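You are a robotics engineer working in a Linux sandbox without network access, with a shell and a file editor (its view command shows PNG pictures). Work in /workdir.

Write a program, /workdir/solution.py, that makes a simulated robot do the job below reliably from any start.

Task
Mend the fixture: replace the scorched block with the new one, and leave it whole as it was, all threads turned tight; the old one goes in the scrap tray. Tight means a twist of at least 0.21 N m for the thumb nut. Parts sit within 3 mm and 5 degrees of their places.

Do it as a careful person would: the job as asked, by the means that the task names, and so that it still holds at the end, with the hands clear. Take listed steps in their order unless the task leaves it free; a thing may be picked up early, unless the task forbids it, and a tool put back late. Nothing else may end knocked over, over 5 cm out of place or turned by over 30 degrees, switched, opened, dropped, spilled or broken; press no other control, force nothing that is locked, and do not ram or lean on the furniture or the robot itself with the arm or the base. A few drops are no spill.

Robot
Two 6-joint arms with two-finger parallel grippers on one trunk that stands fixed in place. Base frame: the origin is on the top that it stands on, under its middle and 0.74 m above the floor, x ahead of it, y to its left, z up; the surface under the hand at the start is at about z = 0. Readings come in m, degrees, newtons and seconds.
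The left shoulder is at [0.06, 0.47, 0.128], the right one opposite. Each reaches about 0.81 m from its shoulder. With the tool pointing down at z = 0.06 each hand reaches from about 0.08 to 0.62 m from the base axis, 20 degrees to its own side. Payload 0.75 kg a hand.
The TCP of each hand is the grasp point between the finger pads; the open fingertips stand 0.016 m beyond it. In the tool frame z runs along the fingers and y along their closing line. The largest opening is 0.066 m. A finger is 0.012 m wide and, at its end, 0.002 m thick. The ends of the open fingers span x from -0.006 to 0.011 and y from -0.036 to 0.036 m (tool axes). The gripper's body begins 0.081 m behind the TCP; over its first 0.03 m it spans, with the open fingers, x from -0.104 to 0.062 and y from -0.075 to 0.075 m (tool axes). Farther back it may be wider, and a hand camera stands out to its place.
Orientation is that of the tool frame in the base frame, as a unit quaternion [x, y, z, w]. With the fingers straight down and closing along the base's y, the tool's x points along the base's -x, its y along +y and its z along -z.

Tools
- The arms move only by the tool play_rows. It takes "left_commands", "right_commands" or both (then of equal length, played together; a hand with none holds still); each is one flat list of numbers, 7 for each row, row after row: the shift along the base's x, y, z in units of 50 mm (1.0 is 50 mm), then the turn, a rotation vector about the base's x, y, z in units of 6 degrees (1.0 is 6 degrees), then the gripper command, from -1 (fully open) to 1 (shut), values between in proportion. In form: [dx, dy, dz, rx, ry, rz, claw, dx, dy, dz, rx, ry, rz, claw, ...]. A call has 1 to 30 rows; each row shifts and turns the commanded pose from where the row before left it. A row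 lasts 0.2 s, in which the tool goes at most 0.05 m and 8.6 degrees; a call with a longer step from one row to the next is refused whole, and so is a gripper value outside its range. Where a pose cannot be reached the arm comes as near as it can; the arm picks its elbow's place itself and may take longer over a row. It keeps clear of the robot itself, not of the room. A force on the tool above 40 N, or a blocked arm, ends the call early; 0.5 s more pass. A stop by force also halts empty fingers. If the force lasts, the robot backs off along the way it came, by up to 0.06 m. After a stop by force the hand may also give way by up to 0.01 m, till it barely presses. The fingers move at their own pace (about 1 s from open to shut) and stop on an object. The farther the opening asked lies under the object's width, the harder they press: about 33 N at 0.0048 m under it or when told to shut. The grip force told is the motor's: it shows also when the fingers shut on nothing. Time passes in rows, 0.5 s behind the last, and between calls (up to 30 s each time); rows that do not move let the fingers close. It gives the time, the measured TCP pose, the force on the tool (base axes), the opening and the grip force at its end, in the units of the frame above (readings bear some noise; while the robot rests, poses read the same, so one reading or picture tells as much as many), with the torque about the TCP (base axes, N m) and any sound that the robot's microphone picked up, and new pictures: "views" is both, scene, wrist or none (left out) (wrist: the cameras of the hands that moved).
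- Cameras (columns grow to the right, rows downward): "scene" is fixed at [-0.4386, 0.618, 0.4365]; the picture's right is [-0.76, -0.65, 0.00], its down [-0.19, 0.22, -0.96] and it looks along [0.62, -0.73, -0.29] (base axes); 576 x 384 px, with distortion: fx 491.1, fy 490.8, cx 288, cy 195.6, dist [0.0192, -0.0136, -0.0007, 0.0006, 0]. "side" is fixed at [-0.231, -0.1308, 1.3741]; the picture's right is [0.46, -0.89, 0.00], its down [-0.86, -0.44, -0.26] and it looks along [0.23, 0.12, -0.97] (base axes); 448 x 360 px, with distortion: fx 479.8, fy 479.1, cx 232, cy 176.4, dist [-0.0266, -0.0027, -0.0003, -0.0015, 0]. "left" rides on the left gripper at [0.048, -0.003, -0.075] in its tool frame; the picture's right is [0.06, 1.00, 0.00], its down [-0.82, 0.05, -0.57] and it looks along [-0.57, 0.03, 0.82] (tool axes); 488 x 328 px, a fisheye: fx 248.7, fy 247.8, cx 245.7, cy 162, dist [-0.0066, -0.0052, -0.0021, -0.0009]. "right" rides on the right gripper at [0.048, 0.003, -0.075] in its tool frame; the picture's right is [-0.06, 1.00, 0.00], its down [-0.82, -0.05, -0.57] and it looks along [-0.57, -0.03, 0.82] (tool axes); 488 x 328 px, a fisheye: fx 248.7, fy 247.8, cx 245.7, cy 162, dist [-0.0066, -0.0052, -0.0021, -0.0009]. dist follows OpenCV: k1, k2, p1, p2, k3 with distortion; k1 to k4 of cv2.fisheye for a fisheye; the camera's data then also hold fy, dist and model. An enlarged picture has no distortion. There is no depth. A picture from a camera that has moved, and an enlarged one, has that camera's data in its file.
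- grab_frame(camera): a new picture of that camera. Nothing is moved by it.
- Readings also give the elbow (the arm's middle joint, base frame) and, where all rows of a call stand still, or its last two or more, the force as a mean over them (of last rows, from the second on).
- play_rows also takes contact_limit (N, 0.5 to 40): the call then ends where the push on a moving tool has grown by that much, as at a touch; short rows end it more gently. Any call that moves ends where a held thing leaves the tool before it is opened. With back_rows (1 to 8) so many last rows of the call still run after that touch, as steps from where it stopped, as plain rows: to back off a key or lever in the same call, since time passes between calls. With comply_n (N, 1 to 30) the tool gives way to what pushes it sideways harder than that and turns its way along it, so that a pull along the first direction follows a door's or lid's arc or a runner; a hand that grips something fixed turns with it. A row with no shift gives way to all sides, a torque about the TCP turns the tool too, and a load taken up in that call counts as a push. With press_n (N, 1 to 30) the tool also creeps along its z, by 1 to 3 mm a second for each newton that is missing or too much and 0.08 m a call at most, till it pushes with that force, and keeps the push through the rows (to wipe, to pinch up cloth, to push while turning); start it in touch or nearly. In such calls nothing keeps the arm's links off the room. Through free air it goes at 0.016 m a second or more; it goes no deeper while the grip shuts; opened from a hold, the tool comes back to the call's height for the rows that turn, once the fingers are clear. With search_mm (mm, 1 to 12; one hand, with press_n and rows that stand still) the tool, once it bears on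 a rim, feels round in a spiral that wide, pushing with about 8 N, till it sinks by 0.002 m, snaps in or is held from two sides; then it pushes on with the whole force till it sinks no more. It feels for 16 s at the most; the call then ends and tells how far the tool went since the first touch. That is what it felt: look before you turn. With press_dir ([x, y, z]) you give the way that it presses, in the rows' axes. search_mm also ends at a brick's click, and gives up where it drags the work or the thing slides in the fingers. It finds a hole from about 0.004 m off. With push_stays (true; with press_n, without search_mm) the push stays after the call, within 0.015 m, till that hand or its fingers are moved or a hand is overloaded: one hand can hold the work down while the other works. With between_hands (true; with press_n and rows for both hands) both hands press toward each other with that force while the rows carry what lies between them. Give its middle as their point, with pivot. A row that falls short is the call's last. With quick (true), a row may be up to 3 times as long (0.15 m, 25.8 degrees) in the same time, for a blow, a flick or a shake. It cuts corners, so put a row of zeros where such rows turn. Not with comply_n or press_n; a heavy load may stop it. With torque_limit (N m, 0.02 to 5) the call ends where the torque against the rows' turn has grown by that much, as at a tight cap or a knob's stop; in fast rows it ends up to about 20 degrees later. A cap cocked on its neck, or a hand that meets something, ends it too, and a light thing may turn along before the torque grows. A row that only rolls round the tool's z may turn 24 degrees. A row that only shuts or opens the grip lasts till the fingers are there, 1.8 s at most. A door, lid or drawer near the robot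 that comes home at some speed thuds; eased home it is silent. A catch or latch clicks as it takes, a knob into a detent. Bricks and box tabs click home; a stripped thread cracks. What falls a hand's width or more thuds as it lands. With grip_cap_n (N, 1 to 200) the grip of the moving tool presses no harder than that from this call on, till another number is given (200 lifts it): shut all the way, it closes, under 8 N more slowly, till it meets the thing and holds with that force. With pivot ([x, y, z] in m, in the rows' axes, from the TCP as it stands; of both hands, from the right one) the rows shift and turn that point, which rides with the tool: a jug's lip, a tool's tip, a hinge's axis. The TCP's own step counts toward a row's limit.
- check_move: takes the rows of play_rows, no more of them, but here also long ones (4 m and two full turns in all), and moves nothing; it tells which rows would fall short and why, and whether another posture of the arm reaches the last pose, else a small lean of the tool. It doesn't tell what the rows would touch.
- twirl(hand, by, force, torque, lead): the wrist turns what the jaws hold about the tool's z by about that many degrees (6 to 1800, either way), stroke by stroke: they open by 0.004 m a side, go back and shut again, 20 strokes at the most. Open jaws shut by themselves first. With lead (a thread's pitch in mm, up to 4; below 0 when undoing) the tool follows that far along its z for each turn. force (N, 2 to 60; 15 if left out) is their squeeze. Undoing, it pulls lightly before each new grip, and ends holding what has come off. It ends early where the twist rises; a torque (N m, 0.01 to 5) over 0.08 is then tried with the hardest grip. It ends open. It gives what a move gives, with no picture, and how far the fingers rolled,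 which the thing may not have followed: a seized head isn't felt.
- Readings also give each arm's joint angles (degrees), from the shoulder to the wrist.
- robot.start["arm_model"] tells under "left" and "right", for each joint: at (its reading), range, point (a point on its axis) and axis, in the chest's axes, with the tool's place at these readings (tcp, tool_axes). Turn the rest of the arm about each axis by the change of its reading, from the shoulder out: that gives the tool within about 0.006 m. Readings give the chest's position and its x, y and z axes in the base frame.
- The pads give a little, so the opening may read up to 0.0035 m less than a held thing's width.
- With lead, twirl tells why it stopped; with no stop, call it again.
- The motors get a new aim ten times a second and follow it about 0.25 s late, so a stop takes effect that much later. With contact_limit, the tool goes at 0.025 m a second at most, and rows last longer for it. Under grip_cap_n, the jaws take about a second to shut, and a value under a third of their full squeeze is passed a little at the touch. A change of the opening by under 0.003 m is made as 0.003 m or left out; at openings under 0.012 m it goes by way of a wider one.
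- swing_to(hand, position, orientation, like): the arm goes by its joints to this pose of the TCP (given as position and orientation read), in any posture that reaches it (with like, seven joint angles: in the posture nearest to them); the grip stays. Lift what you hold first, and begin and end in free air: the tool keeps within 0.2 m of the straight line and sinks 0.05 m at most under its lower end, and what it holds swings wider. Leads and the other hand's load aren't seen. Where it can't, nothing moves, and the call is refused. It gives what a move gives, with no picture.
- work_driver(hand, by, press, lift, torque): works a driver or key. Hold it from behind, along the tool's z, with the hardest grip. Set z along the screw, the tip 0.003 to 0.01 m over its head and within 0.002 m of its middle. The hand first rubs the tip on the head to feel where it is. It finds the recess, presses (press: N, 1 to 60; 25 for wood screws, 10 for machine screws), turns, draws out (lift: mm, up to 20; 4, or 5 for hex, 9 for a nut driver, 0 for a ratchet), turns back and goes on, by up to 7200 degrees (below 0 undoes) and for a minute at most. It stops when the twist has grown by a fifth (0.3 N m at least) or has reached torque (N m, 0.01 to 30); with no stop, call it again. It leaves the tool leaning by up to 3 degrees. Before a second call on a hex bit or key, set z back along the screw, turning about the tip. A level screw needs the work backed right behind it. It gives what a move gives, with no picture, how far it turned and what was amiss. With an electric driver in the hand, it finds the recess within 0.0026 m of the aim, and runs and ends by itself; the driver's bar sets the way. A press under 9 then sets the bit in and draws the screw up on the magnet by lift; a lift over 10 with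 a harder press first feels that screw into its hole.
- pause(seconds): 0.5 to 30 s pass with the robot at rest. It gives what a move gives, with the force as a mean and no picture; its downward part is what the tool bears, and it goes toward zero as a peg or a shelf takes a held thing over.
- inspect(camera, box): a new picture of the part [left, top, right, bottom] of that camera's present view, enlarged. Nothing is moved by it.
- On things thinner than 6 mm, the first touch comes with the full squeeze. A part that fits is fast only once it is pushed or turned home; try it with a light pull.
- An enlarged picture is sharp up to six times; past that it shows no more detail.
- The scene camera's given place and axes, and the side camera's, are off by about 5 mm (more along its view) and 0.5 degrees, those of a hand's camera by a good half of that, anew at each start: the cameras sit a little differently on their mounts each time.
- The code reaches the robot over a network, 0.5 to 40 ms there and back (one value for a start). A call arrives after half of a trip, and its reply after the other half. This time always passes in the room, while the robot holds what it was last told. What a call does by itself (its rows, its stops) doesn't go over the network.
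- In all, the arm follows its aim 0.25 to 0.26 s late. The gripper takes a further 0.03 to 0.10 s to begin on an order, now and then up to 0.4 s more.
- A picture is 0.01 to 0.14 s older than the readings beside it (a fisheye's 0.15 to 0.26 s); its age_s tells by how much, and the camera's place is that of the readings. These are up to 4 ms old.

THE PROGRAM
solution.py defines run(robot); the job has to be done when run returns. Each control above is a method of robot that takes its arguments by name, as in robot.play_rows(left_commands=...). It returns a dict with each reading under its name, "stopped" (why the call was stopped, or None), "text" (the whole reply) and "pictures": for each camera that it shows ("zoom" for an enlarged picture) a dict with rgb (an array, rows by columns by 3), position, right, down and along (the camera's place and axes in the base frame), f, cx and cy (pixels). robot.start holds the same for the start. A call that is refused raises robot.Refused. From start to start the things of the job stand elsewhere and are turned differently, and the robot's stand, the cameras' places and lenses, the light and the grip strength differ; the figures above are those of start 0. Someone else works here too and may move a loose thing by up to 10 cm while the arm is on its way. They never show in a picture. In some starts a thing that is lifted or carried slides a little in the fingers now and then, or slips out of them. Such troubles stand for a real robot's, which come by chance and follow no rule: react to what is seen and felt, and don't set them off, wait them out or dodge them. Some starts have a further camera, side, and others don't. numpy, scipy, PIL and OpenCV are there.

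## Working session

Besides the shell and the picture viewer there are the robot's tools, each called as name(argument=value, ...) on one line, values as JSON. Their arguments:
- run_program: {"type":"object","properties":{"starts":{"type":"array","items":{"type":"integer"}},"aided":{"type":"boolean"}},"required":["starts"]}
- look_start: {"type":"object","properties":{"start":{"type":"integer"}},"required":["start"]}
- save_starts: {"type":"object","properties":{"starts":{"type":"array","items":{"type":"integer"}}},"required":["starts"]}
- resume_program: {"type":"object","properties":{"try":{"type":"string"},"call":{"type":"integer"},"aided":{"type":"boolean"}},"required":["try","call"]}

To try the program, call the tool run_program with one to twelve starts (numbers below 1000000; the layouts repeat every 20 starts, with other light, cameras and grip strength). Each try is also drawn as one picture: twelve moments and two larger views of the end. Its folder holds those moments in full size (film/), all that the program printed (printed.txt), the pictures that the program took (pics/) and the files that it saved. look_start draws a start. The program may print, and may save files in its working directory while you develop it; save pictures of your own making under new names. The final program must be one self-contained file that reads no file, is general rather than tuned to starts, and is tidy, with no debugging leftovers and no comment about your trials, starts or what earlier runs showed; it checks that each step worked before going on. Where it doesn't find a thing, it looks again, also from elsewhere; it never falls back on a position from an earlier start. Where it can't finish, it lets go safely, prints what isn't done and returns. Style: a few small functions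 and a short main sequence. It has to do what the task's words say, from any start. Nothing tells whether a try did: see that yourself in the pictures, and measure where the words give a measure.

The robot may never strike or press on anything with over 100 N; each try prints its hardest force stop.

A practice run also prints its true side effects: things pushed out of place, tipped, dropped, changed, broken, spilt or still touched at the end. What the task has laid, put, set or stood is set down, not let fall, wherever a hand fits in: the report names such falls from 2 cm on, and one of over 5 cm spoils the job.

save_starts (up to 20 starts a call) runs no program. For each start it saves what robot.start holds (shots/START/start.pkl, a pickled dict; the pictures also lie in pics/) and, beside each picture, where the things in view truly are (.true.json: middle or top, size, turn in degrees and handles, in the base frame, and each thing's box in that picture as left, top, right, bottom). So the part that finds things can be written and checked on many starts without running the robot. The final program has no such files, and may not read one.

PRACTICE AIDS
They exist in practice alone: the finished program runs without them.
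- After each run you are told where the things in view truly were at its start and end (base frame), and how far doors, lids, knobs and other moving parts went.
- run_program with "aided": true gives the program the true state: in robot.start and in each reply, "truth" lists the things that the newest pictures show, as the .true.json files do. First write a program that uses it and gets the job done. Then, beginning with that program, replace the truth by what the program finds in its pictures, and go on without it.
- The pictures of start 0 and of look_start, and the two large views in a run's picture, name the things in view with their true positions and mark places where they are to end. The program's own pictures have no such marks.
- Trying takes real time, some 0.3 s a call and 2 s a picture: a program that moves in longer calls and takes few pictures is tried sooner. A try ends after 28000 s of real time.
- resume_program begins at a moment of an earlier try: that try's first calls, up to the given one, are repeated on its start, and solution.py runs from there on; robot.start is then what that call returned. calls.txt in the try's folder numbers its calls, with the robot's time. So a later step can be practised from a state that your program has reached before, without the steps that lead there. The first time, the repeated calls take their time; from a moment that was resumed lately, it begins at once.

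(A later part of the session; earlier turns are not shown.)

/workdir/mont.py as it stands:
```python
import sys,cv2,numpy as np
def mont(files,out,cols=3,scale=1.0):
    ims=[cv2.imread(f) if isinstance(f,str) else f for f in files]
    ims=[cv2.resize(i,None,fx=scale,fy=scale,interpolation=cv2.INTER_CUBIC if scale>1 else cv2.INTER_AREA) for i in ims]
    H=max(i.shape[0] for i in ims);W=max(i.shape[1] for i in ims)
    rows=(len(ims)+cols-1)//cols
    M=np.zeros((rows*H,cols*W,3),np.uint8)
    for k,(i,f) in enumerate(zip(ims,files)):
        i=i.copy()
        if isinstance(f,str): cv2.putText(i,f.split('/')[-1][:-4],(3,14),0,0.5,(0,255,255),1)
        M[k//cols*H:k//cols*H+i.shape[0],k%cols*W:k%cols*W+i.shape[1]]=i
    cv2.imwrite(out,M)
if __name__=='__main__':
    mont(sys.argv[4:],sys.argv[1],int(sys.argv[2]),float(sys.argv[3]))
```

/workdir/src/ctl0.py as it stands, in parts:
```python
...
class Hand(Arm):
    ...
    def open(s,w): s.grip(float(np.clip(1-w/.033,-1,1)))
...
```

```bash
cd /workdir && cat src/ctl0.py src/exp3.py
```

```text
OUT=open('out.txt','w')
def say(*a): print(*a,file=OUT,flush=True)
def run(robot):
    robot=Log(robot)
    try: main(robot)
    except Exception:
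        import traceback; say(traceback.format_exc())
    finally: robot.save()
WIDE=[84,0,408,200]; NEAR=[175,60,335,200]
BAND=np.radians([.13,.7,.42,.2,.3,.25])
M=models(PAR)
class Part:
    def __init__(s,kind,T): s.kind=kind; s.solids=M[kind]; s.T=T; s.seat=T.copy(); s.on=True
def shapes(parts): return [(p.solids,p.T) for p in parts]
def up(h): return pose([0,0,h])
def mm(v): return (np.asarray(v)*1000).round(1)
class Hand(Arm):
    def setup(s):
        s.side=1 if s.hand=='left' else -1
        s.dq=np.zeros(6); s.bias=np.zeros(6); s.lean=np.zeros(6); s.held=None
        s.rest=pose([0.12,s.side*0.27,0.25],yaw(-60*s.side)@DOWN)
        s.swing(s.rest)
        v=View(s.robot.inspect(camera=s.hand,box=[94,30,394,320])['pictures']['zoom'],mount(s.hand))
        D,q,sd=align(v,fingers(np.eye(4),s.width),[],v.T[:3,3],[.003]*3+[.004]*3)
        s.mount=inv(D)@v.T
    def swing(s,T):
        s.take(s.robot.swing_to(hand=s.hand,position=T[:3,3].tolist(),orientation=Rot.from_matrix(T[:3,:3]).as_quat().tolist(),like=np.insert(np.degrees(s.ik(T)),2,0).tolist())); s.cmd=T
        say('swing',s.o['t'],s.o['stopped'],np.degrees(s.ik(T)-s.q).round(2))
    @property
    def at(s): return s.fk(s.q+s.dq)[0]
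    def glide(s,goal,step=.03,learn=.5,tag=''):
        A=s.at; d=goal[:3,3]-A[:3,3]; w=rotvec(goal[:3,:3]@A[:3,:3].T)
        n=int(max(2,np.ceil(np.linalg.norm(d)/step),np.ceil(np.degrees(np.linalg.norm(w))/6.5)))
        q=s.q; P=[]
        for i in range(1,n+1):
            q2=s.ik(pose(A[:3,3]+d*i/n,rot(w*i/n)@A[:3,:3]),q+s.dq)-s.dq
            s.lean=np.clip(s.lean+3*(q2-q),-BAND,BAND); q=q2
            P.append(s.fk(q+s.bias+s.lean)[0])
        s.play(P+P[-1:])
        e=q-s.q; s.bias+=learn*e*(np.abs(s.lean)>.95*BAND)
        err=s.at[:3,3]-goal[:3,3]
        say('  glide',tag,s.robot.n,'d',mm(d),'err',mm(err),'qerr',np.degrees(e).round(2),'F',s.force)
        return err
    def move(s,goal,tol=.0006,step=.03,n=4):
        for i in range(n):
            e=s.glide(goal,step)
            if np.linalg.norm(e*[1,1,.4])<tol: break
    def open(s,w): s.grip(float(np.clip(1-w/.033,-1,1)))
    def view(s,box):
        if box is NEAR and s.side<0: box=[156,60,316,200]
        return View(s.robot.inspect(camera=s.hand,box=box)['pictures']['zoom'],s.at@s.mount)
    def own(s): return fingers(s.at,s.width)+([(s.held.solids,s.at@s.grasp)] if s.held else [])
    def look(s,parts,sig=.01,box=WIDE):
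        v=s.view(box); T=s.at; sc=shapes([p for p in parts if p.on])
        D,ql,sd=align(v,sc,s.own(),T[:3,3]+[0,0,.05],[.002+sig*.15]*3+[sig]*3)
        T2=inv(D)@T
        if ql>.4: s.dq=s.ik(T2,s.q+s.dq)-s.q
        say(s.hand,'look',s.robot.n,'t',s.o['t'],'ql %.2f'%ql,'innov',mm((T2-T)[:3,3]),'tilt',np.degrees(T2[:2,2]).round(2),'sd',mm(sd))
        cv2.imwrite('d%03d_look.jpg'%s.robot.n,draw(v))
        v.T=s.at@s.mount
        s.robot.log.append(('fit',dict(n=s.robot.n,cam=v.T,parts=[(p.kind,p.T) for p in parts if p.on],tool=s.at,w=s.width,held=(s.held.kind,s.at@s.grasp) if s.held else None),None))
        return v
    def locate(s,part,parts,sig,v=None):
        v=v or s.view(NEAR if part.kind in ('nut','collar','sleeve') else WIDE)
        T=s.at@s.grasp if part is s.held else part.T
        D,ql,sd=align(v,[(part.solids,T)],fingers(s.at,s.width)+shapes([p for p in parts if p is not part]),T[:3,3],sig)
        if ql>.3: part.T=D@T
        if part is s.held and ql>.3: s.grasp=inv(s.at)@part.T
        say(s.hand,'locate',part.kind,s.robot.n,'ql %.2f'%ql,'innov',mm((D@T-T)[:3,3]),np.degrees(rotvec(D[:3,:3])).round(1),'at',mm(part.T[:3,3]),'in hand',mm((inv(s.at)@part.T)[:3,3]),'sd',mm(sd))
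        cv2.imwrite('d%03d_%s.jpg'%(s.robot.n,part.kind),draw(v))
        s.robot.log.append(('loc',dict(n=s.robot.n,cam=v.T,part=(part.kind,part.T),parts=[(p.kind,p.T) for p in parts if p is not part],tool=s.at,w=s.width),None))
        return ql
    def roll(s,deg,**k):
        n=int(np.ceil(abs(deg)/23)); return s.play([s.cmd@pose(R=yaw(-deg*i/n)) for i in range(1,n+1)],**k)
    @property
    def wrist(s): return np.degrees(s.q[5])*s.side
GRIP=dict(nut=(32,21),collar=(25,18),sleeve=(20,30),bridge=(36,39),plate=(56,17),old=(46,27),new=(46,27))
def grip_pose(A,part,T):
    ya=-90*A.side
    if part.kind not in ('nut','collar','sleeve'):
        a=np.degrees(np.arctan2(T[1,0],T[0,0])); ya+=(a+90)%180-90
    return pose(T[:3,3]+[0,0,GRIP[part.kind][1]*MM],yaw(ya)@DOWN)
def fixed_zoom(robot,c,r,cams=('scene','side')):
    for cam in cams:
        p=robot.start['pictures'][cam]; v=View(p); u=v.project(np.array(c)); R=r*p['f']/((c-p['position'])@p['along']); H,W=p['rgb'].shape[:2]
        o=robot.inspect(camera=cam,box=[int(max(0,u[0]-R)),int(max(0,u[1]-R*.7)),int(min(W,u[0]+R)),int(min(H,u[1]+R*.7))])
    return o
def truth(robot,name):
    for n,k,o in robot.log[::-1]:
        if o and 'pictures' in o and o['pictures'] and 'truth' in o: return [(t['centre'],t['yaw'],t['tilt']) for t in o['truth'] if name in t['name']]
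def main(robot):
    L,R=Hand(robot,'left'),Hand(robot,'right')
    F=pose(np.array([t for t in robot.start['truth'] if t['name']=='nest plate'][0]['centre'])*[1,1,0])
    parts=[Part('base',F)]+[Part(n,F@pose([0,y*MM,z*MM])) for n,y,z in SEATS]
    base,old,plate,sl,sr,bridge,cl,cr,nl,nr=parts
    R.setup(); L.setup()
    for A in (L,R): A.look(parts,.05,[94,30,394,320])
    def take(A,p):
        G=grip_pose(A,p,p.T)
        A.claw=float(np.clip(1-(GRIP[p.kind][0]+20)/33,-1,1))
        H=G.copy();H[2,3]=.2
        A.glide(H); 
        H[2,3]=G[2,3]+.028
        A.glide(H); v=A.look(parts)
        A.locate(p,parts,[.001,.001,.0005,.005,.005,.005],None if p.kind in ('nut','collar','sleeve') else v)
        G=grip_pose(A,p,p.T)
        A.move(G,step=.01); A.look(parts); A.move(G)
        if p.kind=='nut':
            for i in range(14):
                A.open(.044); A.roll(-155-A.wrist); A.grip(1); w=A.width
                A.roll(310); tq=A.torque.copy()
                say('stroke',i,A.o['t'],w,A.width,tq,A.force,mm(A.at[:3,3]-G[:3,3]),np.degrees(A.q).round(1))
                if i>=6:
                    z=A.at[2,3]; c=A.cmd; A.line(up(.014)@c,step=.005); say(' pull',mm(A.at[2,3]-z),A.force,A.width)
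                    if A.at[2,3]-z>.005: break
                    A.line(c)
                A.line(up(.0011)@A.cmd)
        else: A.grip(1)
        say('gripped',A.width,A.o[A.hand+'_gripper_force'])
        p.on=False; A.held=p; A.grasp=inv(A.at)@p.T if p.kind!='nut' else pose([0,0,.021],DOWN)
        if p.kind!='nut':
            v=A.look(parts); A.locate(p,parts,[.002]*3+[.03]*3,None if p.kind in ('nut','collar','sleeve') else v)
        H=A.at.copy(); H[2,3]=.155+GRIP[p.kind][1]*MM
        A.glide(H,step=.008,tag='lift')
        if p.kind=='nut': A.roll(-20-A.wrist)
        v=A.look(parts); A.locate(p,parts,[.002]*3+[.03]*3,None if p.kind in ('nut','collar','sleeve') else v)
        say(truth(robot,{'old':'scorched'}.get(p.kind,p.kind)))
        if A is L: fixed_zoom(robot,F[:3,3]+[0,.068,.15],.05,['scene'])
    def park(A,p,xy):
        G=grip_pose(A,p,pose([*xy,0])); G[2,3]=A.grasp[2,3]
        H=G.copy(); H[2,3]=A.at[2,3]; A.glide(H)
        A.glide(up(.015)@G); A.glide(up(-.004)@G,step=.004,learn=0,tag='touch')
        p.T=A.at@A.grasp; A.open(A.width+.018); A.held=None
        A.glide(up(.035)@G,step=.01); A.locate(p,parts,[.003]*3+[.01]*3)
        say(truth(robot,{'old':'scorched'}.get(p.kind,p.kind)))
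        H[2,3]=.2;A.glide(H)
    for A,p,xy in ((R,nr,(.12,-.24)),(R,cr,(.12,-.18)),(L,nl,(.15,.27)),(L,cl,(.15,.22)),(L,bridge,(.06,.2)),(L,sl,(.15,.17)),(R,sr,(.19,-.18)),(R,plate,(.03,-.2)),(R,old,(.29,-.19))):
        say('=====',A.hand,p.kind); take(A,p); park(A,p,xy)
    for y in (.068,0):
        for ya in (-90,-45,0):
            L.glide(F@pose([0,y,.18],yaw(ya)@DOWN)); L.look(parts); L.look(parts,box=[150,0,340,130])
    L.glide(L.rest)
    fixed_zoom(robot,F[:3,3]+[0,0,.07],.14); fixed_zoom(robot,F[:3,3]+[0,0.04,.09],.07)
    for p in (cl,bridge,plate): fixed_zoom(robot,p.T[:3,3],.1)
```

```bash
cd /workdir && ls runs/006_start18 | head -150 | tr '\n' ' '; ls runs/006_start18/pics | grep png | tr '\n' ' '; tail -60 runs/006_start18/out.txt
```

```text
calls.txt d005_look.jpg d006_look.jpg d009_look.jpg d010_nut.jpg d015_look.jpg d062_look.jpg d063_nut.jpg d069_nut.jpg d073_look.jpg d074_collar.jpg d079_look.jpg d085_look.jpg d086_collar.jpg d088_look.jpg d089_collar.jpg d095_collar.jpg d099_look.jpg d100_nut.jpg d105_look.jpg d153_look.jpg d154_nut.jpg d161_nut.jpg d165_look.jpg d166_collar.jpg d171_look.jpg d177_look.jpg d178_collar.jpg d180_look.jpg d181_collar.jpg d188_collar.jpg d192_bridge.jpg d192_look.jpg d197_look.jpg d201_bridge.jpg d201_look.jpg d203_bridge.jpg d203_look.jpg d210_bridge.jpg d214_look.jpg d215_sleeve.jpg d220_look.jpg d226_look.jpg d227_sleeve.jpg d229_look.jpg d230_sleeve.jpg d237_sleeve.jpg d241_look.jpg d242_sleeve.jpg d247_look.jpg d252_look.jpg d253_sleeve.jpg d255_look.jpg d256_sleeve.jpg d262_sleeve.jpg d266_look.jpg d266_plate.jpg d270_look.jpg d276_look.jpg d276_plate.jpg d278_look.jpg d278_plate.jpg d284_plate.jpg d288_look.jpg d288_old.jpg d293_look.jpg d299_look.jpg d299_old.jpg d301_look.jpg d301_old.jpg d307_old.jpg d310_look.jpg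 d311_look.jpg d313_look.jpg d314_look.jpg d316_look.jpg d317_look.jpg d319_look.jpg d320_look.jpg d322_look.jpg d323_look.jpg d325_look.jpg d326_look.jpg film film.png log.pkl out.txt pics printed.txt solution.py 000_left.png 000_right.png 000_scene.png 000_side.png 002_zoom.png 004_zoom.png 005_zoom.png 006_zoom.png 010_zoom.png 011_zoom.png 017_zoom.png 077_zoom.png 078_zoom.png 086_zoom.png 090_zoom.png 091_zoom.png 097_zoom.png 104_zoom.png 105_zoom.png 108_zoom.png 109_zoom.png 116_zoom.png 121_zoom.png 122_zoom.png 127_zoom.png 184_zoom.png 185_zoom.png 186_zoom.png 192_zoom.png 197_zoom.png 198_zoom.png 203_zoom.png 209_zoom.png 210_zoom.png 213_zoom.png 214_zoom.png 215_zoom.png 221_zoom.png 226_zoom.png 231_zoom.png 235_zoom.png 237_zoom.png 238_zoom.png 245_zoom.png 249_zoom.png 250_zoom.png 256_zoom.png 262_zoom.png 263_zoom.png 265_zoom.png 266_zoom.png 267_zoom.png 274_zoom.png 278_zoom.png 279_zoom.png 285_zoom.png 290_zoom.png 291_zoom.png 293_zoom.png 294_zoom.png 300_zoom.png 305_zoom.png 309_zoom.png 315_zoom.png 317_zoom.png 324_zoom.png 328_zoom.png 333_zoom.png 340_zoom.png 342_zoom.png 348_zoom.png 351_zoom.png 352_zoom.png 355_zoom.png 356_zoom.png 358_zoom.png 359_zoom.png 361_zoom.png 362_zoom.png 364_zoom.png 365_zoom.png 367_zoom.png 368_zoom.png 370_zoom.png 371_zoom.png 372_zoom.png 373_zoom.png 374_zoom.png 375_zoom.png 376_zoom.png 377_zoom.png 378_zoom.png 379_zoom.png right look 276 t 353.3 ql 0.61 innov [ 0.1  1.1 -0.4] tilt [ 0.15 -0.09] sd [0.2 0.4 0.1 1.6 1.8 1.2]
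right locate plate 276 ql 0.48 innov [-0.6 -0.3 -0.2] [-0.4 -1.5 -0.2] at [269.2  10.9  67.9] in hand [ 0.4  0.  17.4] sd [0.  0.  0.1 2.1 6.6 0.9]
  glide lift 277 d [ 0.   0.  86.7] err [-0.4 -0.5  0.7] qerr [ 0.01 -0.07  0.28 -0.07 -0.42  0.08] F [-3.3 -7.6 -4.4]
right look 278 t 356.5 ql 0.64 innov [-0.6  1.5  0.1] tilt [-0.08 -0.22] sd [0.7 0.8 0.2 4.  3.6 1.3]
right locate plate 278 ql 0.49 innov [ 0.  0. -0.] [ 0.1 -0.1  0. ] at [268.2  11.9 155.4] in hand [ 0.3  0.  17.5] sd [0.  0.  0.1 2.3 7.6 1. ]
[([0.268, 0.011, 0.161], -90.0, 0)]
  glide  279 d [-238.2 -212.3    0. ] err [-0.9  1.9  4. ] qerr [-0.19  0.44  0.37  0.05  0.19 -0.61] F [-0.3  4.3 -0.1]
  glide  280 d [   0.9   -1.9 -144.3] err [0.4 1.1 0.3] qerr [ 0.22 -0.06  0.14 -0.18  0.05  0.64] F [-0.5  0.3  1. ]
  glide touch 281 d [ -0.4  -1.1 -19.3] err [-0.   2.7  8.2] qerr [-0.03  1.34  0.5   0.16 -0.99 -0.29] F [ 1.9 -6.8 29.6]
  glide  283 d [-4.3 -2.7 31.5] err [-0.6 -0.8  5.2] qerr [-0.19  1.14 -0.06  0.07 -0.51 -0.65] F [ 0.  -2.1 -2.3]
right locate plate 284 ql 0.37 innov [ 2.5 -0.5  2.1] [-0.6  0.2 -0.2] at [  32.5 -197.8    6.3] in hand [-2.4 -3.1 51.4] sd [0.1 0.1 0.2 4.6 7.9 2.1]
[([0.035, -0.208, 0.007], -91.0, 0)]
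  glide  285 d [  0.6   0.8 142.4] err [ 1.3 -1.  -0.2] qerr [ 0.28  0.42 -0.42 -0.02  0.31  0.57] F [-0.4  0.6 -2.8]
===== right old
  glide  286 d [238.7 211.    0.2] err [ 1.7  0.6 -7.6] qerr [ 0.09 -1.47  1.16  0.17 -0.88  0.03] F [-3.6 -8.3 -3.8]
  glide  287 d [ -1.7  -0.6 -92.4] err [ 0.1  0.1 -5.9] qerr [-0.05 -0.65  0.02  0.14  0.1   0.17] F [2.4 6.8 0.4]
right look 288 t 371.9 ql 0.42 innov [ 0.2 -1.8 -0.1] tilt [-0.27 -0.59] sd [0.1 0.2 0.1 1.7 1.7 0.8]
right locate old 288 ql 0.33 innov [-0.1 -0.8  0.1] [ 0.  0. -0.] at [269.9   9.2  45.1] in hand [-1.4  0.1 49. ] sd [0.1 0.1 0.4 4.8 4.8 2.9]
  glide  289 d [ -0.3   0.9 -22. ] err [-0.2 -0.9 -2.6] qerr [-0.    0.04 -0.57  0.07  0.47 -0.23] F [1.4 1.4 2.2]
  glide  290 d [0.2 0.9 2.6] err [-0.8 -1.3 -2.8] qerr [ 0.04 -0.27 -0.06 -0.16 -0.27  0.24] F [-2.4 -5.9 -1.6]
  glide  291 d [0.8 1.3 2.8] err [ 1.8  0.4 -2.7] qerr [ 0.   -0.24 -0.09  0.43  0.5  -0.39] F [ 0.9  0.4 -0.8]
  glide  292 d [-1.8 -0.4  2.7] err [-0.8 -1.4 -2.3] qerr [-0.02 -0.17 -0.15  0.   -0.22 -0.1 ] F [ 0.  -0.3 -2.4]
right look 293 t 376.9 ql 0.49 innov [ 0.2 -0.3 -0.1] tilt [ 0.3  -0.44] sd [0.1 0.1 0.1 0.8 0.9 0.8]
  glide  294 d [0.7 1.7 2.4] err [-0.1  0.   1.6] qerr [ 0.02  0.02  0.28 -0.08 -0.38  0.03] F [-1.4 -1.9 -1.1]
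  glide  295 d [ 0.1 -0.  -1.6] err [ 0.7  0.4 -1. ] qerr [ 0.01  0.07 -0.34  0.09  0.6   0.12] F [2.3 5.3 1.1]
  glide  296 d [-0.7 -0.4  1. ] err [-0.5 -0.4 -0.8] qerr [-0.    0.03 -0.21 -0.08  0.09  0.12] F [-0.7 -2.7 -1.8]
  glide  297 d [0.5 0.4 0.8] err [-0.1 -0.7 -0.6] qerr [-0.01  0.11 -0.32  0.07  0.19  0.09] F [-1.5 -2.3 -1.8]
gripped 0.0451 33.1
right look 299 t 383.2 ql 0.83 innov [ 0.1 -0.9  0.1] tilt [-0.01 -0.05] sd [0.1 0.1 0.1 0.8 0.8 0.8]
right locate old 299 ql 0.24 innov [ 0.8 -0.3  2.4] [ 1.5 -1.3 -0.2] at [269.9   9.2  45.1] in hand [-2.2  0.4 27.6] sd [ 0.2  0.3  0.3 10.7 11.   4.4]
  glide lift 300 d [  0.    0.  109.4] err [ 1.1 -1.4  0.1] qerr [ 0.1   0.34 -0.58  0.18  0.3  -0.12] F [-4.2 -8.3 -4.4]
right look 301 t 387.0 ql 0.55 innov [-1.4  1.7  1.2] tilt [0.   0.03] sd [0.2 0.2 0.4 1.  1.1 1.5]
right locate old 301 ql 0.51 innov [0.4 1.4 1.3] [-0.4 -0.2  0. ] at [270.1  10.2 157.1] in hand [-2.8 -0.  26.2] sd [0.1 0.1 0.1 3.9 5.4 1.7]
[([0.27, 0.01, 0.171], -90.0, 0)]
  glide  302 d [  19.9 -197.4    0. ] err [1.2 1.3 3.8] qerr [-0.12  0.21  0.47  0.25 -0.   -0.15] F [3.3 4.2 1. ]
  glide  303 d [  -1.2   -1.3 -145.9] err [0.7 2.7 0.8] qerr [-0.16 -0.29  0.6  -0.05 -0.25  0.05] F [-0.7  0.5  1.3]
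  glide touch 304 d [ -0.7  -2.7 -19.8] err [1.6 0.4 4.3] qerr [ 0.29  0.38  0.45 -0.33 -0.67  0.81] F [-1.  -1.2 15.8]
  glide  306 d [-1.8 -0.5 37.9] err [ 1.1 -1.3  2.3] qerr [ 0.15  0.37 -0.01  0.23 -0.2  -0.13] F [-0.6 -1.1 -3.8]
right locate old 307 ql 0.64 innov [ 0.6 -0.8  1.5] [-0.1  0.1 -0.2] at [ 292.1 -187.5    1.8] in hand [-3.8 -0.7 61.6] sd [0.1 0.1 0.2 5.6 7.  2.4]
[([0.291, -0.192, 0.016], -90.0, 0)]
  glide  308 d [ -1.1   1.3 136.6] err [-0.1 -0.8  1.3] qerr [ 0.17  0.23 -0.04 -0.16 -0.06  0.26] F [ 0.2  0.  -2. ]
  glide  309 d [118.6 -88.7 -20.3] err [ 0.2 -1.5 -4.5] qerr [ 0.01 -0.77  0.28 -0.17 -0.1  -0.28] F [-3.   5.  -2.3]
left look 310 t 398.8 ql 0.65 innov [-0.4  0.5  1. ] tilt [-0.29  0.26] sd [0.3 0.3 0.3 1.6 1.7 1.3]
left look 311 t 398.8 ql 0.53 innov [ 0.6 -1.3  0.2] tilt [-0.32  0.55] sd [0.1 0.2 0.1 1.2 0.7 0.8]
  glide  312 d [-0.4  2.3  3.3] err [ 1.9 -1.6 -2.3] qerr [-0.06 -0.37  0.12  0.39  0.45 -0.33] F [ 3.8 -5.9  0.8]
left look 313 t 401.2 ql 0.77 innov [-0.8 -0.7 -1. ] tilt [0.81 0.05] sd [0.5 0.4 0.3 2.3 2.7 1.1]
left look 314 t 401.2 ql 0.70 innov [ 0.3 -0.   0.6] tilt [0.77 0.14] sd [0.2 0.2 0.1 1.2 1.1 0.5]
  glide  315 d [-1.4  2.4  2.7] err [-0.7  1.2 -1.6] qerr [-0.32 -0.35  0.21  0.69 -0.72 -0.4 ] F [ 1.1 -2.7 -0.5]
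left look 316 t 403.6 ql 0.58 innov [-0.9  0.2  1.9] tilt [0.52 0.65] sd [0.5 0.3 0.3 1.8 2.7 0.8]
left look 317 t 403.6 ql 0.61 innov [ 0.  -0.4 -1.5] tilt [0.56 1.1 ] sd [0.3 0.1 0.1 0.8 1.4 0.5]
  glide  318 d [  1.6 -68.9   1.2] err [ 6.4  0.9 -3.5] qerr [ 0.79 -0.82  0.7  -0.24 -0.28 -0.37] F [-4.  10.5 -5. ]
left look 319 t 407.4 ql 0.52 innov [2.9 1.3 1.3] tilt [-1.14 -0.  ] sd [0.1 0.2 0.3 0.8 1.  0.8]
left look 320 t 407.4 ql 0.50 innov [-0.5 -1.9  2.2] tilt [-0.4   0.89] sd [0.2 0.2 0.1 1.4 0.8 0.7]
  glide  321 d [-8.7 -0.3  0.1] err [-1.5 -4.1 -1.9] qerr [-0.43 -0.44  0.38  0.24  0.46  0.21] F [ 3.3 -5.8  2.3]
left look 322 t 409.9 ql 0.68 innov [ 0.1  2.4 -1.1] tilt [-0.   -1.53] sd [0.3 0.2 0.2 1.2 1.6 0.8]
left look 323 t 409.9 ql 0.39 innov [-1.  -2.2  2.7] tilt [-0.69 -1.03] sd [0.4 0.4 0.1 1.9 2.  0.7]
  glide  324 d [1.4 1.7 2.9] err [-0.2 -0.4  1.7] qerr [-0.38 -0.23  0.7   0.88 -0.59  0.22] F [-3.1  7.2 -2.7]
left look 325 t 412.5 ql 0.53 innov [-0.7 -0.8 -2. ] tilt [0.94 0.96] sd [0.3 0.3 0.2 1.5 1.4 0.7]
left look 326 t 412.5 ql 0.51 innov [ 0.7  0.5 -1.9] tilt [0.64 0.7 ] sd [0.3 0.3 0.1 1.8 1.6 0.4]
  glide  327 d [-149.8  260.7   72.2] err [-5.1  3.2  0.4] qerr [-0.75  1.77 -1.15 -0.36  0.77 -0.27] F [ 1.3 -2.7  1.5]
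```

View /workdir/start0/pics/000_scene.png

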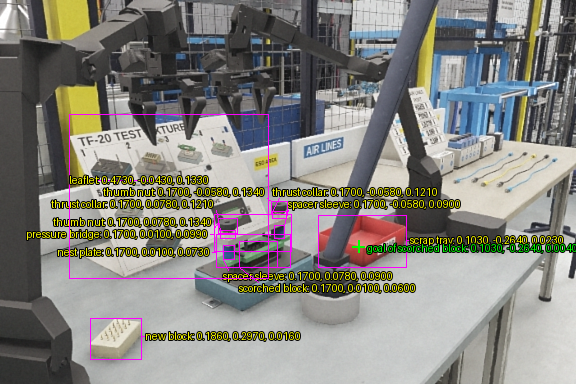

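```bash
cd /workdir && P=runs/006_start18/pics; python3 mont.py tmp/m.png 4 0.8 $P/122_zoom.png $P/185_zoom.png $P/198_zoom.png $P/214_zoom.png $P/226_zoom.png $P/237_zoom.png $P/250_zoom.png $P/266_zoom.png $P/305_zoom.png $P/317_zoom.png $P/328_zoom.png $P/361_zoom.png
```

```text
(no output)
```

View /workdir/tmp/m.png

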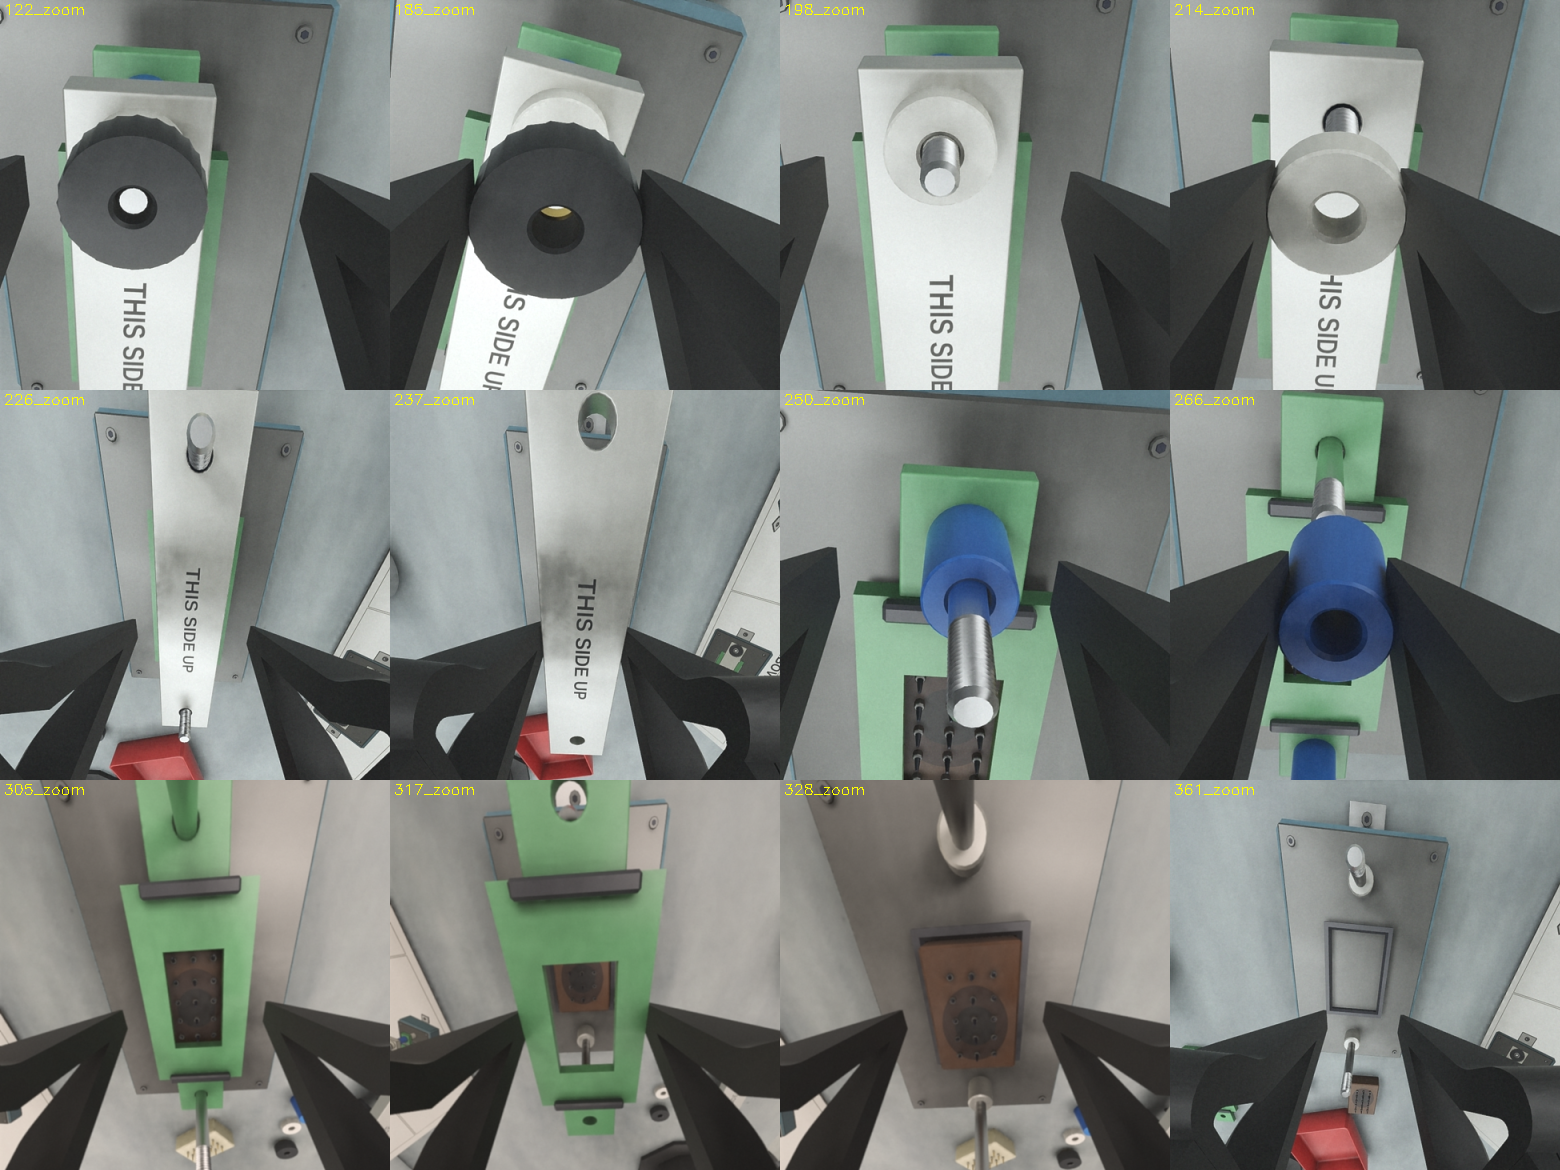

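```bash
cd /workdir && P=runs/006_start18/pics; python3 mont.py tmp/m.png 3 1.0 $P/352_zoom.png $P/359_zoom.png $P/362_zoom.png $P/365_zoom.png $P/370_zoom.png $P/372_zoom.png $P/374_zoom.png $P/376_zoom.png $P/186_zoom.png 
```

```text
(no output)
```

View /workdir/tmp/m.png

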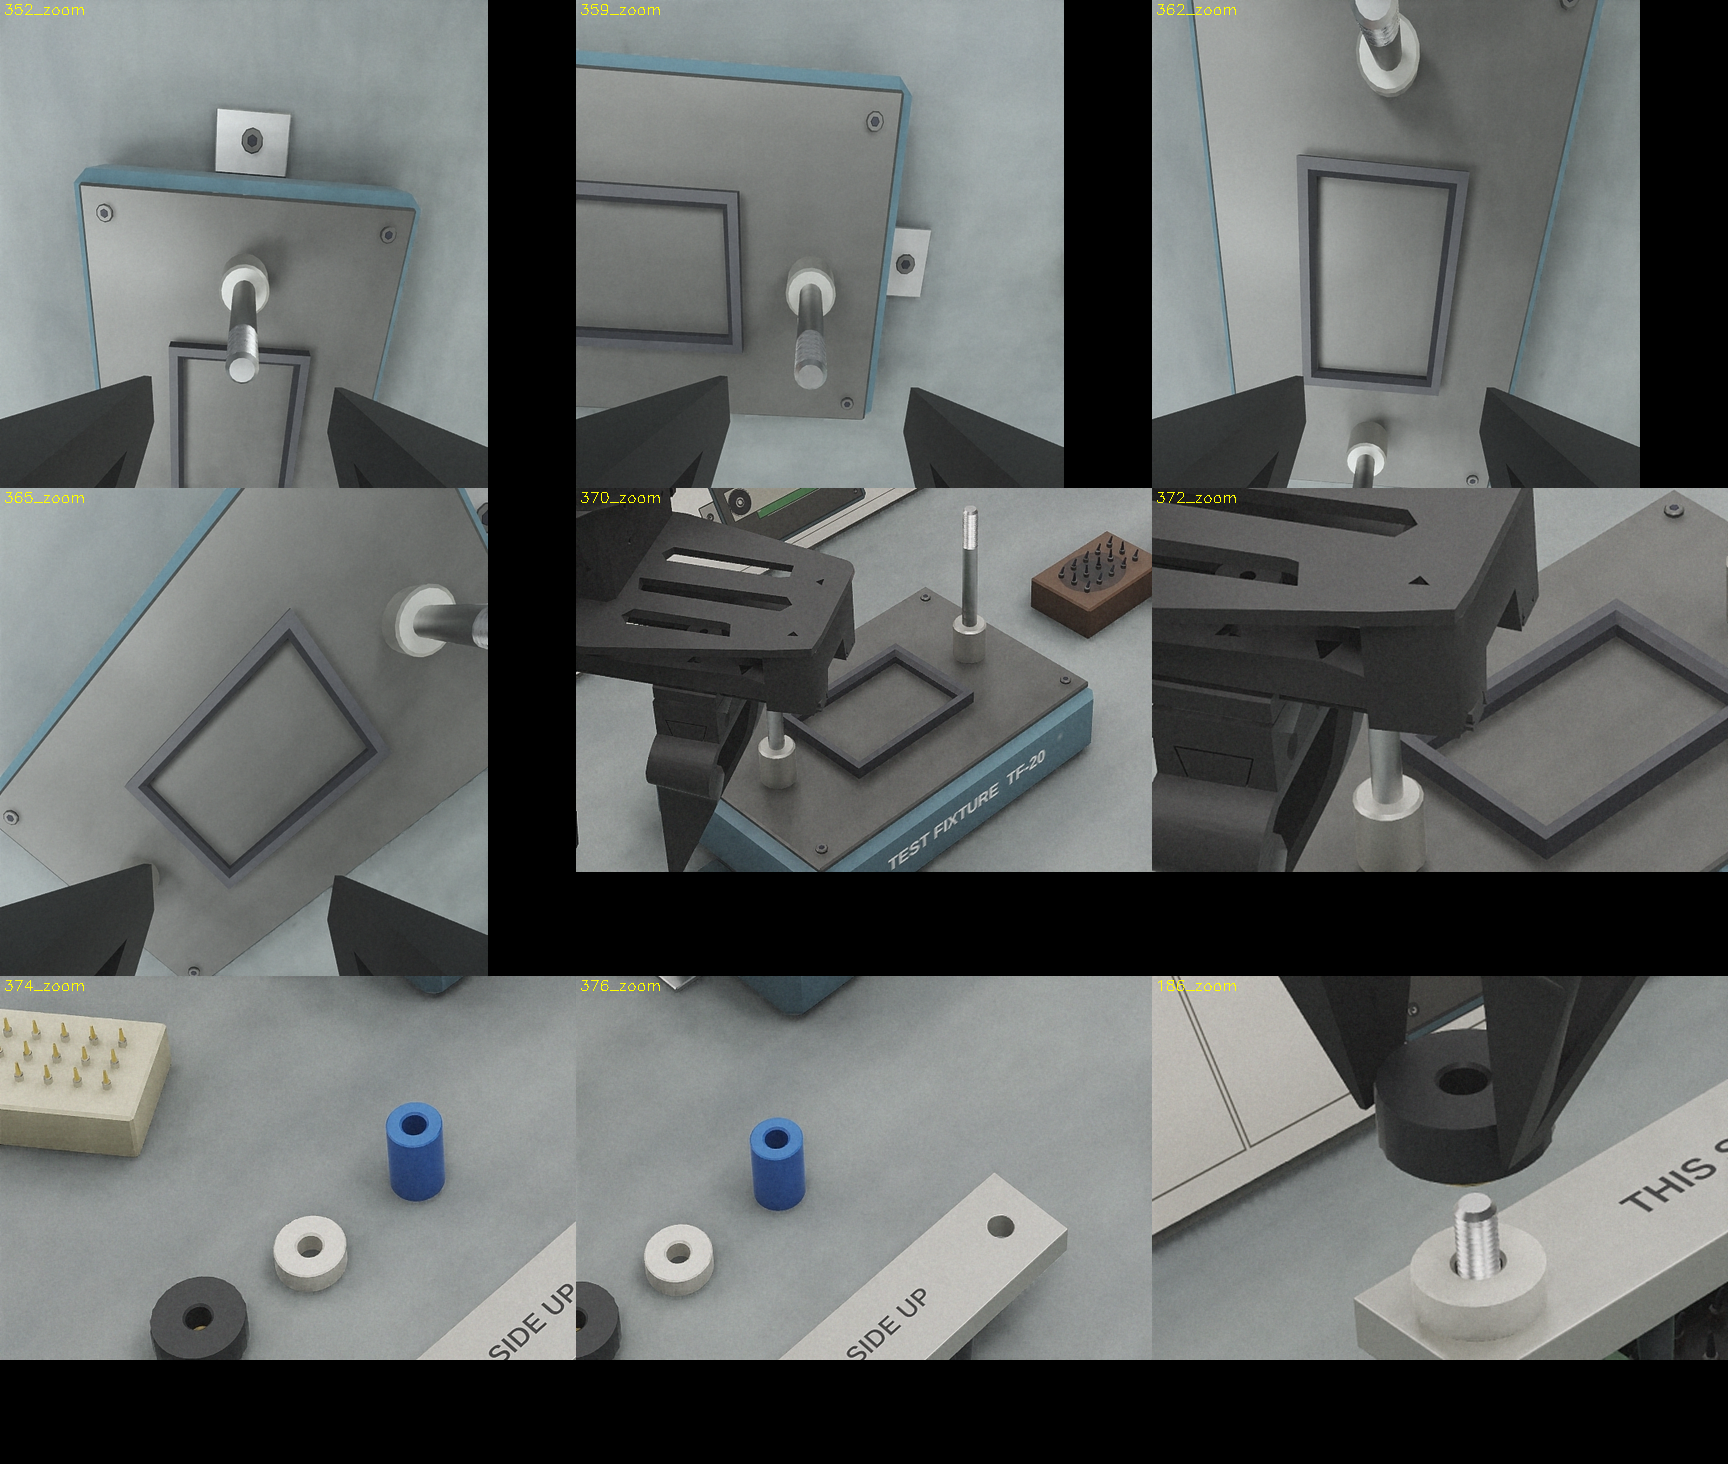

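```bash
cd /workdir && cat t2.py dev.py; python3 - <<'E'
import pickle
s,log=pickle.load(open('runs/006_start18/log.pkl','rb'))
n=0
for name,k,o in log:
    if o is not None: n+=1
    if name=='inspect' and k['camera'] in('scene','side'): print(n,k)
for t in s['truth']: print(t)
E
```

```text
from dev import *
from lib0 import *
from scipy.optimize import least_squares
def mount(h):
    s=1 if h=='left' else -1
    al=unit(np.array([-.5738,.0347*s,.8183])); r=unit(np.array([.0604*s,.9982,0])); r=unit(r-al*(r@al))
    return pose([.0475,-.0031*s,-.0753],np.c_[r,np.cross(al,r),al])
def fitline(v,a,b,sgn):
    for reach in (8,3,2):
        t=unit(b-a); n=t[::-1]*[1,-1]*sgn
        uv=a+np.linspace(0,1,40)[:,None]*(b-a)
        off,w=find_edges(v,uv,np.tile(n,(40,1)),np.tile([120.,120,120],(40,1)),reach)
        P=(uv+off[:,None]*n)[w>.5].astype('f4')
        l=cv2.fitLine(P,cv2.DIST_L1,0,.001,.001).ravel().astype(float)
        a=l[2:]+l[:2]*((a-l[2:])@l[:2]); b=l[2:]+l[:2]*((b-l[2:])@l[:2])
    return a,b
def meet(l,m):
    x=np.cross(np.cross([*l[0],1],[*l[1],1]),np.cross([*m[0],1],[*m[1],1])); return x[:2]/x[2]
for run in ['004_start5','004_start14']:
  st,log=pickle.load(open(f'runs/{run}/log.pkl','rb'))
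  for h in ['left','right']:
    obs={-1:[],1:[]}
    for i,(n,k,o) in enumerate(log):
        if n=='inspect' and k['camera']==h:
            w=log[i-1][2][h+'_gripper_width']
            if w<.01: continue
            v=View(o['pictures']['zoom'],mount(h))
            g=cv2.GaussianBlur(v.img.max(2),(0,0),.7)
            dark=cv2.morphologyEx((g<95).astype('u1'),cv2.MORPH_OPEN,np.ones((3,3)))
            for s in (-1,1):
                p=v.project(np.array([.004,s*w/2,.016]))
                x0,y0=int(p[0])-18,int(p[1])-18
                best=None
                A=unit(v.project(np.array([.014,s*(w/2+.014),-.02]))-p); C=unit(v.project(np.array([-.012,s*(w/2+.001),-.03]))-v.project(np.array([-.002,s*w/2,.016])))
                sc=-1e9
                for dx in range(-14,15):
                  for dy in range(-14,15):
                    q=p+[dx,dy]; L=np.linspace(3,25,8)[:,None]
                    pts=np.vstack([q+L*A,q+[0,24]+L*C,q+L*[0,.8]]); nn=np.vstack([np.tile(A[::-1]*[1,-1]*s,(8,1)),np.tile(C[::-1]*[-1,1]*s,(8,1)),np.tile([-s,0],(8,1))])
                    c=np.minimum(sample(g,(pts+2.5*nn)[None])-sample(g,(pts-2.5*nn)[None]),60).sum()
                    if c>sc: sc,best=c,q
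                q=best
                try:
                    la=fitline(v,q+8*A,q+70*A,s); lc=fitline(v,q+[0,24]+10*C,q+[0,24]+170*C,-s); lb=fitline(v,q+[0,5],q+[0,18],-s)
                except Exception as e: print('fail'); continue
                obs[s].append((v,w,meet(la,lb),meet(lb,lc),la,lc))
    for s in (-1,1):
        out=[]
        for j in (2,3):
            r=least_squares(lambda X:np.concatenate([o[0].project(X*MM+[0,s*o[1]/2,0])-o[j] for o in obs[s]]),[0,0,16]); out+=[r.x.round(2),np.abs(r.fun).max().round(2)]
        for j in (4,5):
            def res(x):
                R=[]
                for o in obs[s]:
                    a=o[0].project(np.array([x[0],x[1],16])*MM+[0,s*o[1]/2,0]);b=o[0].project(np.array([x[2],x[3],-14])*MM+[0,s*o[1]/2,0]); n=unit(b-a)[::-1]*[1,-1]
                    R+=[(o[j][0]-a)@n,(o[j][1]-a)@n]
                return R
            r=least_squares(res,[4,0,12,10*s] if j==4 else [-2,0,-8,0]); out+=[r.x.round(2),np.abs(r.fun).max().round(2)]
        print(run,h,s,*out)
import numpy as np, cv2, json, pickle
np.set_printoptions(precision=4,suppress=True,linewidth=200)
def loadpic(path):
    p=json.load(open(path[:-4]+'.json'))
    for k in ('position','right','down','along'): p[k]=np.array(p[k])
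    p['rgb']=cv2.imread(path)[:,:,::-1].copy()
    return p
def ortho(p,c,z,half=(0.08,0.13),res=0.0002,grid=0.01):
    xs=np.arange(half[0],-half[0],-res); ys=np.arange(half[1],-half[1],-res)
    X,Y=np.meshgrid(xs,ys,indexing='ij')
    d=np.stack([X+c[0],Y+c[1],X*0+z],-1)-p['position']
    w=d@p['along']
    im=cv2.remap(p['rgb'][:,:,::-1],(p['cx']+p['f']*(d@p['right'])/w-.5).astype('f4'),(p['cy']+p['f']*(d@p['down'])/w-.5).astype('f4'),cv2.INTER_CUBIC)
    ov=im.copy()
    for x in np.arange(-half[0],half[0],grid):
        r=int(round((half[0]-x)/res)); cv2.line(ov,(0,r),(im.shape[1],r),(0,255,255),1); cv2.putText(im,'%d'%round(x*1000),(0,r),0,.4,(0,0,255))
    for y in np.arange(-half[1],half[1],grid):
        r=int(round((half[1]-y)/res)); cv2.line(ov,(r,0),(r,im.shape[0]),(0,255,255),1); cv2.putText(im,'%d'%round(y*1000),(r,10),0,.4,(0,0,255))
    return cv2.addWeighted(im,.8,ov,.2,0)
def back(p,u,v,z):
    d=p['along']+p['right']*(u-p['cx'])/p['f']+p['down']*(v-p['cy'])/p['f']
    return p['position']+d*(z-p['position'][2])/d[2]
155 {'camera': 'scene', 'box': [212, 206, 269, 246]}
182 {'camera': 'scene', 'box': [212, 206, 269, 246]}
204 {'camera': 'scene', 'box': [212, 206, 269, 246]}
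231 {'camera': 'scene', 'box': [212, 206, 269, 246]}
328 {'camera': 'scene', 'box': [197, 193, 342, 295]}
329 {'camera': 'side', 'box': [167, 107, 278, 185]}
330 {'camera': 'scene', 'box': [216, 219, 291, 272]}
331 {'camera': 'side', 'box': [179, 118, 235, 158]}
332 {'camera': 'scene', 'box': [164, 327, 290, 384]}
333 {'camera': 'side', 'box': [95, 142, 170, 195]}
334 {'camera': 'scene', 'box': [208, 353, 342, 384]}
335 {'camera': 'side', 'box': [85, 175, 163, 229]}
336 {'camera': 'scene', 'box': [379, 239, 481, 310]}
337 {'camera': 'side', 'box': [228, 238, 308, 295]}
{'name': 'new block', 'centre': [0.27, 0.237, 0.016], 'size': [0.07, 0.046, 0.031], 'yaw': -142.0, 'tilt': 0, 'foot_top_z': [0.0, 0.031]}
{'name': 'nest plate', 'centre': [0.27, 0.01, 0.073], 'size': [0.168, 0.056, 0.013], 'yaw': -90.0, 'tilt': 0, 'foot_top_z': [0.067, 0.08]}
{'name': 'pressure bridge', 'centre': [0.27, 0.01, 0.099], 'size': [0.168, 0.036, 0.036], 'yaw': -90.0, 'tilt': 0, 'foot_top_z': [0.081, 0.117]}
{'name': 'spacer sleeve', 'centre': [0.27, 0.078, 0.09], 'size': [0.02, 0.019, 0.03], 'yaw': -90.0, 'tilt': 0, 'foot_top_z': [0.075, 0.105]}
{'name': 'thrust collar', 'centre': [0.27, 0.078, 0.121], 'size': [0.025, 0.024, 0.009], 'yaw': -90.0, 'tilt': 0, 'foot_top_z': [0.117, 0.126]}
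{'name': 'spacer sleeve', 'centre': [0.27, -0.058, 0.09], 'size': [0.02, 0.019, 0.03], 'yaw': -90.0, 'tilt': 0, 'foot_top_z': [0.075, 0.105]}
{'name': 'thrust collar', 'centre': [0.27, -0.058, 0.121], 'size': [0.025, 0.024, 0.009], 'yaw': -90.0, 'tilt': 0, 'foot_top_z': [0.117, 0.126]}
{'name': 'thumb nut', 'centre': [0.27, 0.078, 0.134], 'size': [0.032, 0.03, 0.017], 'yaw': -90.0, 'tilt': 0, 'foot_top_z': [0.126, 0.143]}
{'name': 'thumb nut', 'centre': [0.27, -0.058, 0.134], 'size': [0.032, 0.03, 0.017], 'yaw': -90.0, 'tilt': 0, 'foot_top_z': [0.126, 0.143]}
{'name': 'scorched block', 'centre': [0.27, 0.01, 0.06], 'size': [0.07, 0.046, 0.031], 'yaw': -90.0, 'tilt': 0, 'foot_top_z': [0.045, 0.076]}
{'name': 'scrap bin', 'top': [0.235, -0.333, 0.004], 'size': [0.164, 0.119], 'yaw': -73.0}
{'name': 'scrap tray', 'centre': [0.235, -0.333, 0.023], 'size': [0.17, 0.125, 0.045], 'yaw': -73.0, 'tilt': 0, 'foot_top_z': [0.0, 0.045]}
{'name': 'leaflet', 'centre': [0.546, -0.004, 0.133], 'size': [0.42, 0.193, 0.265], 'yaw': -91.0, 'tilt': 0, 'foot_top_z': [0.0, 0.265]}
```

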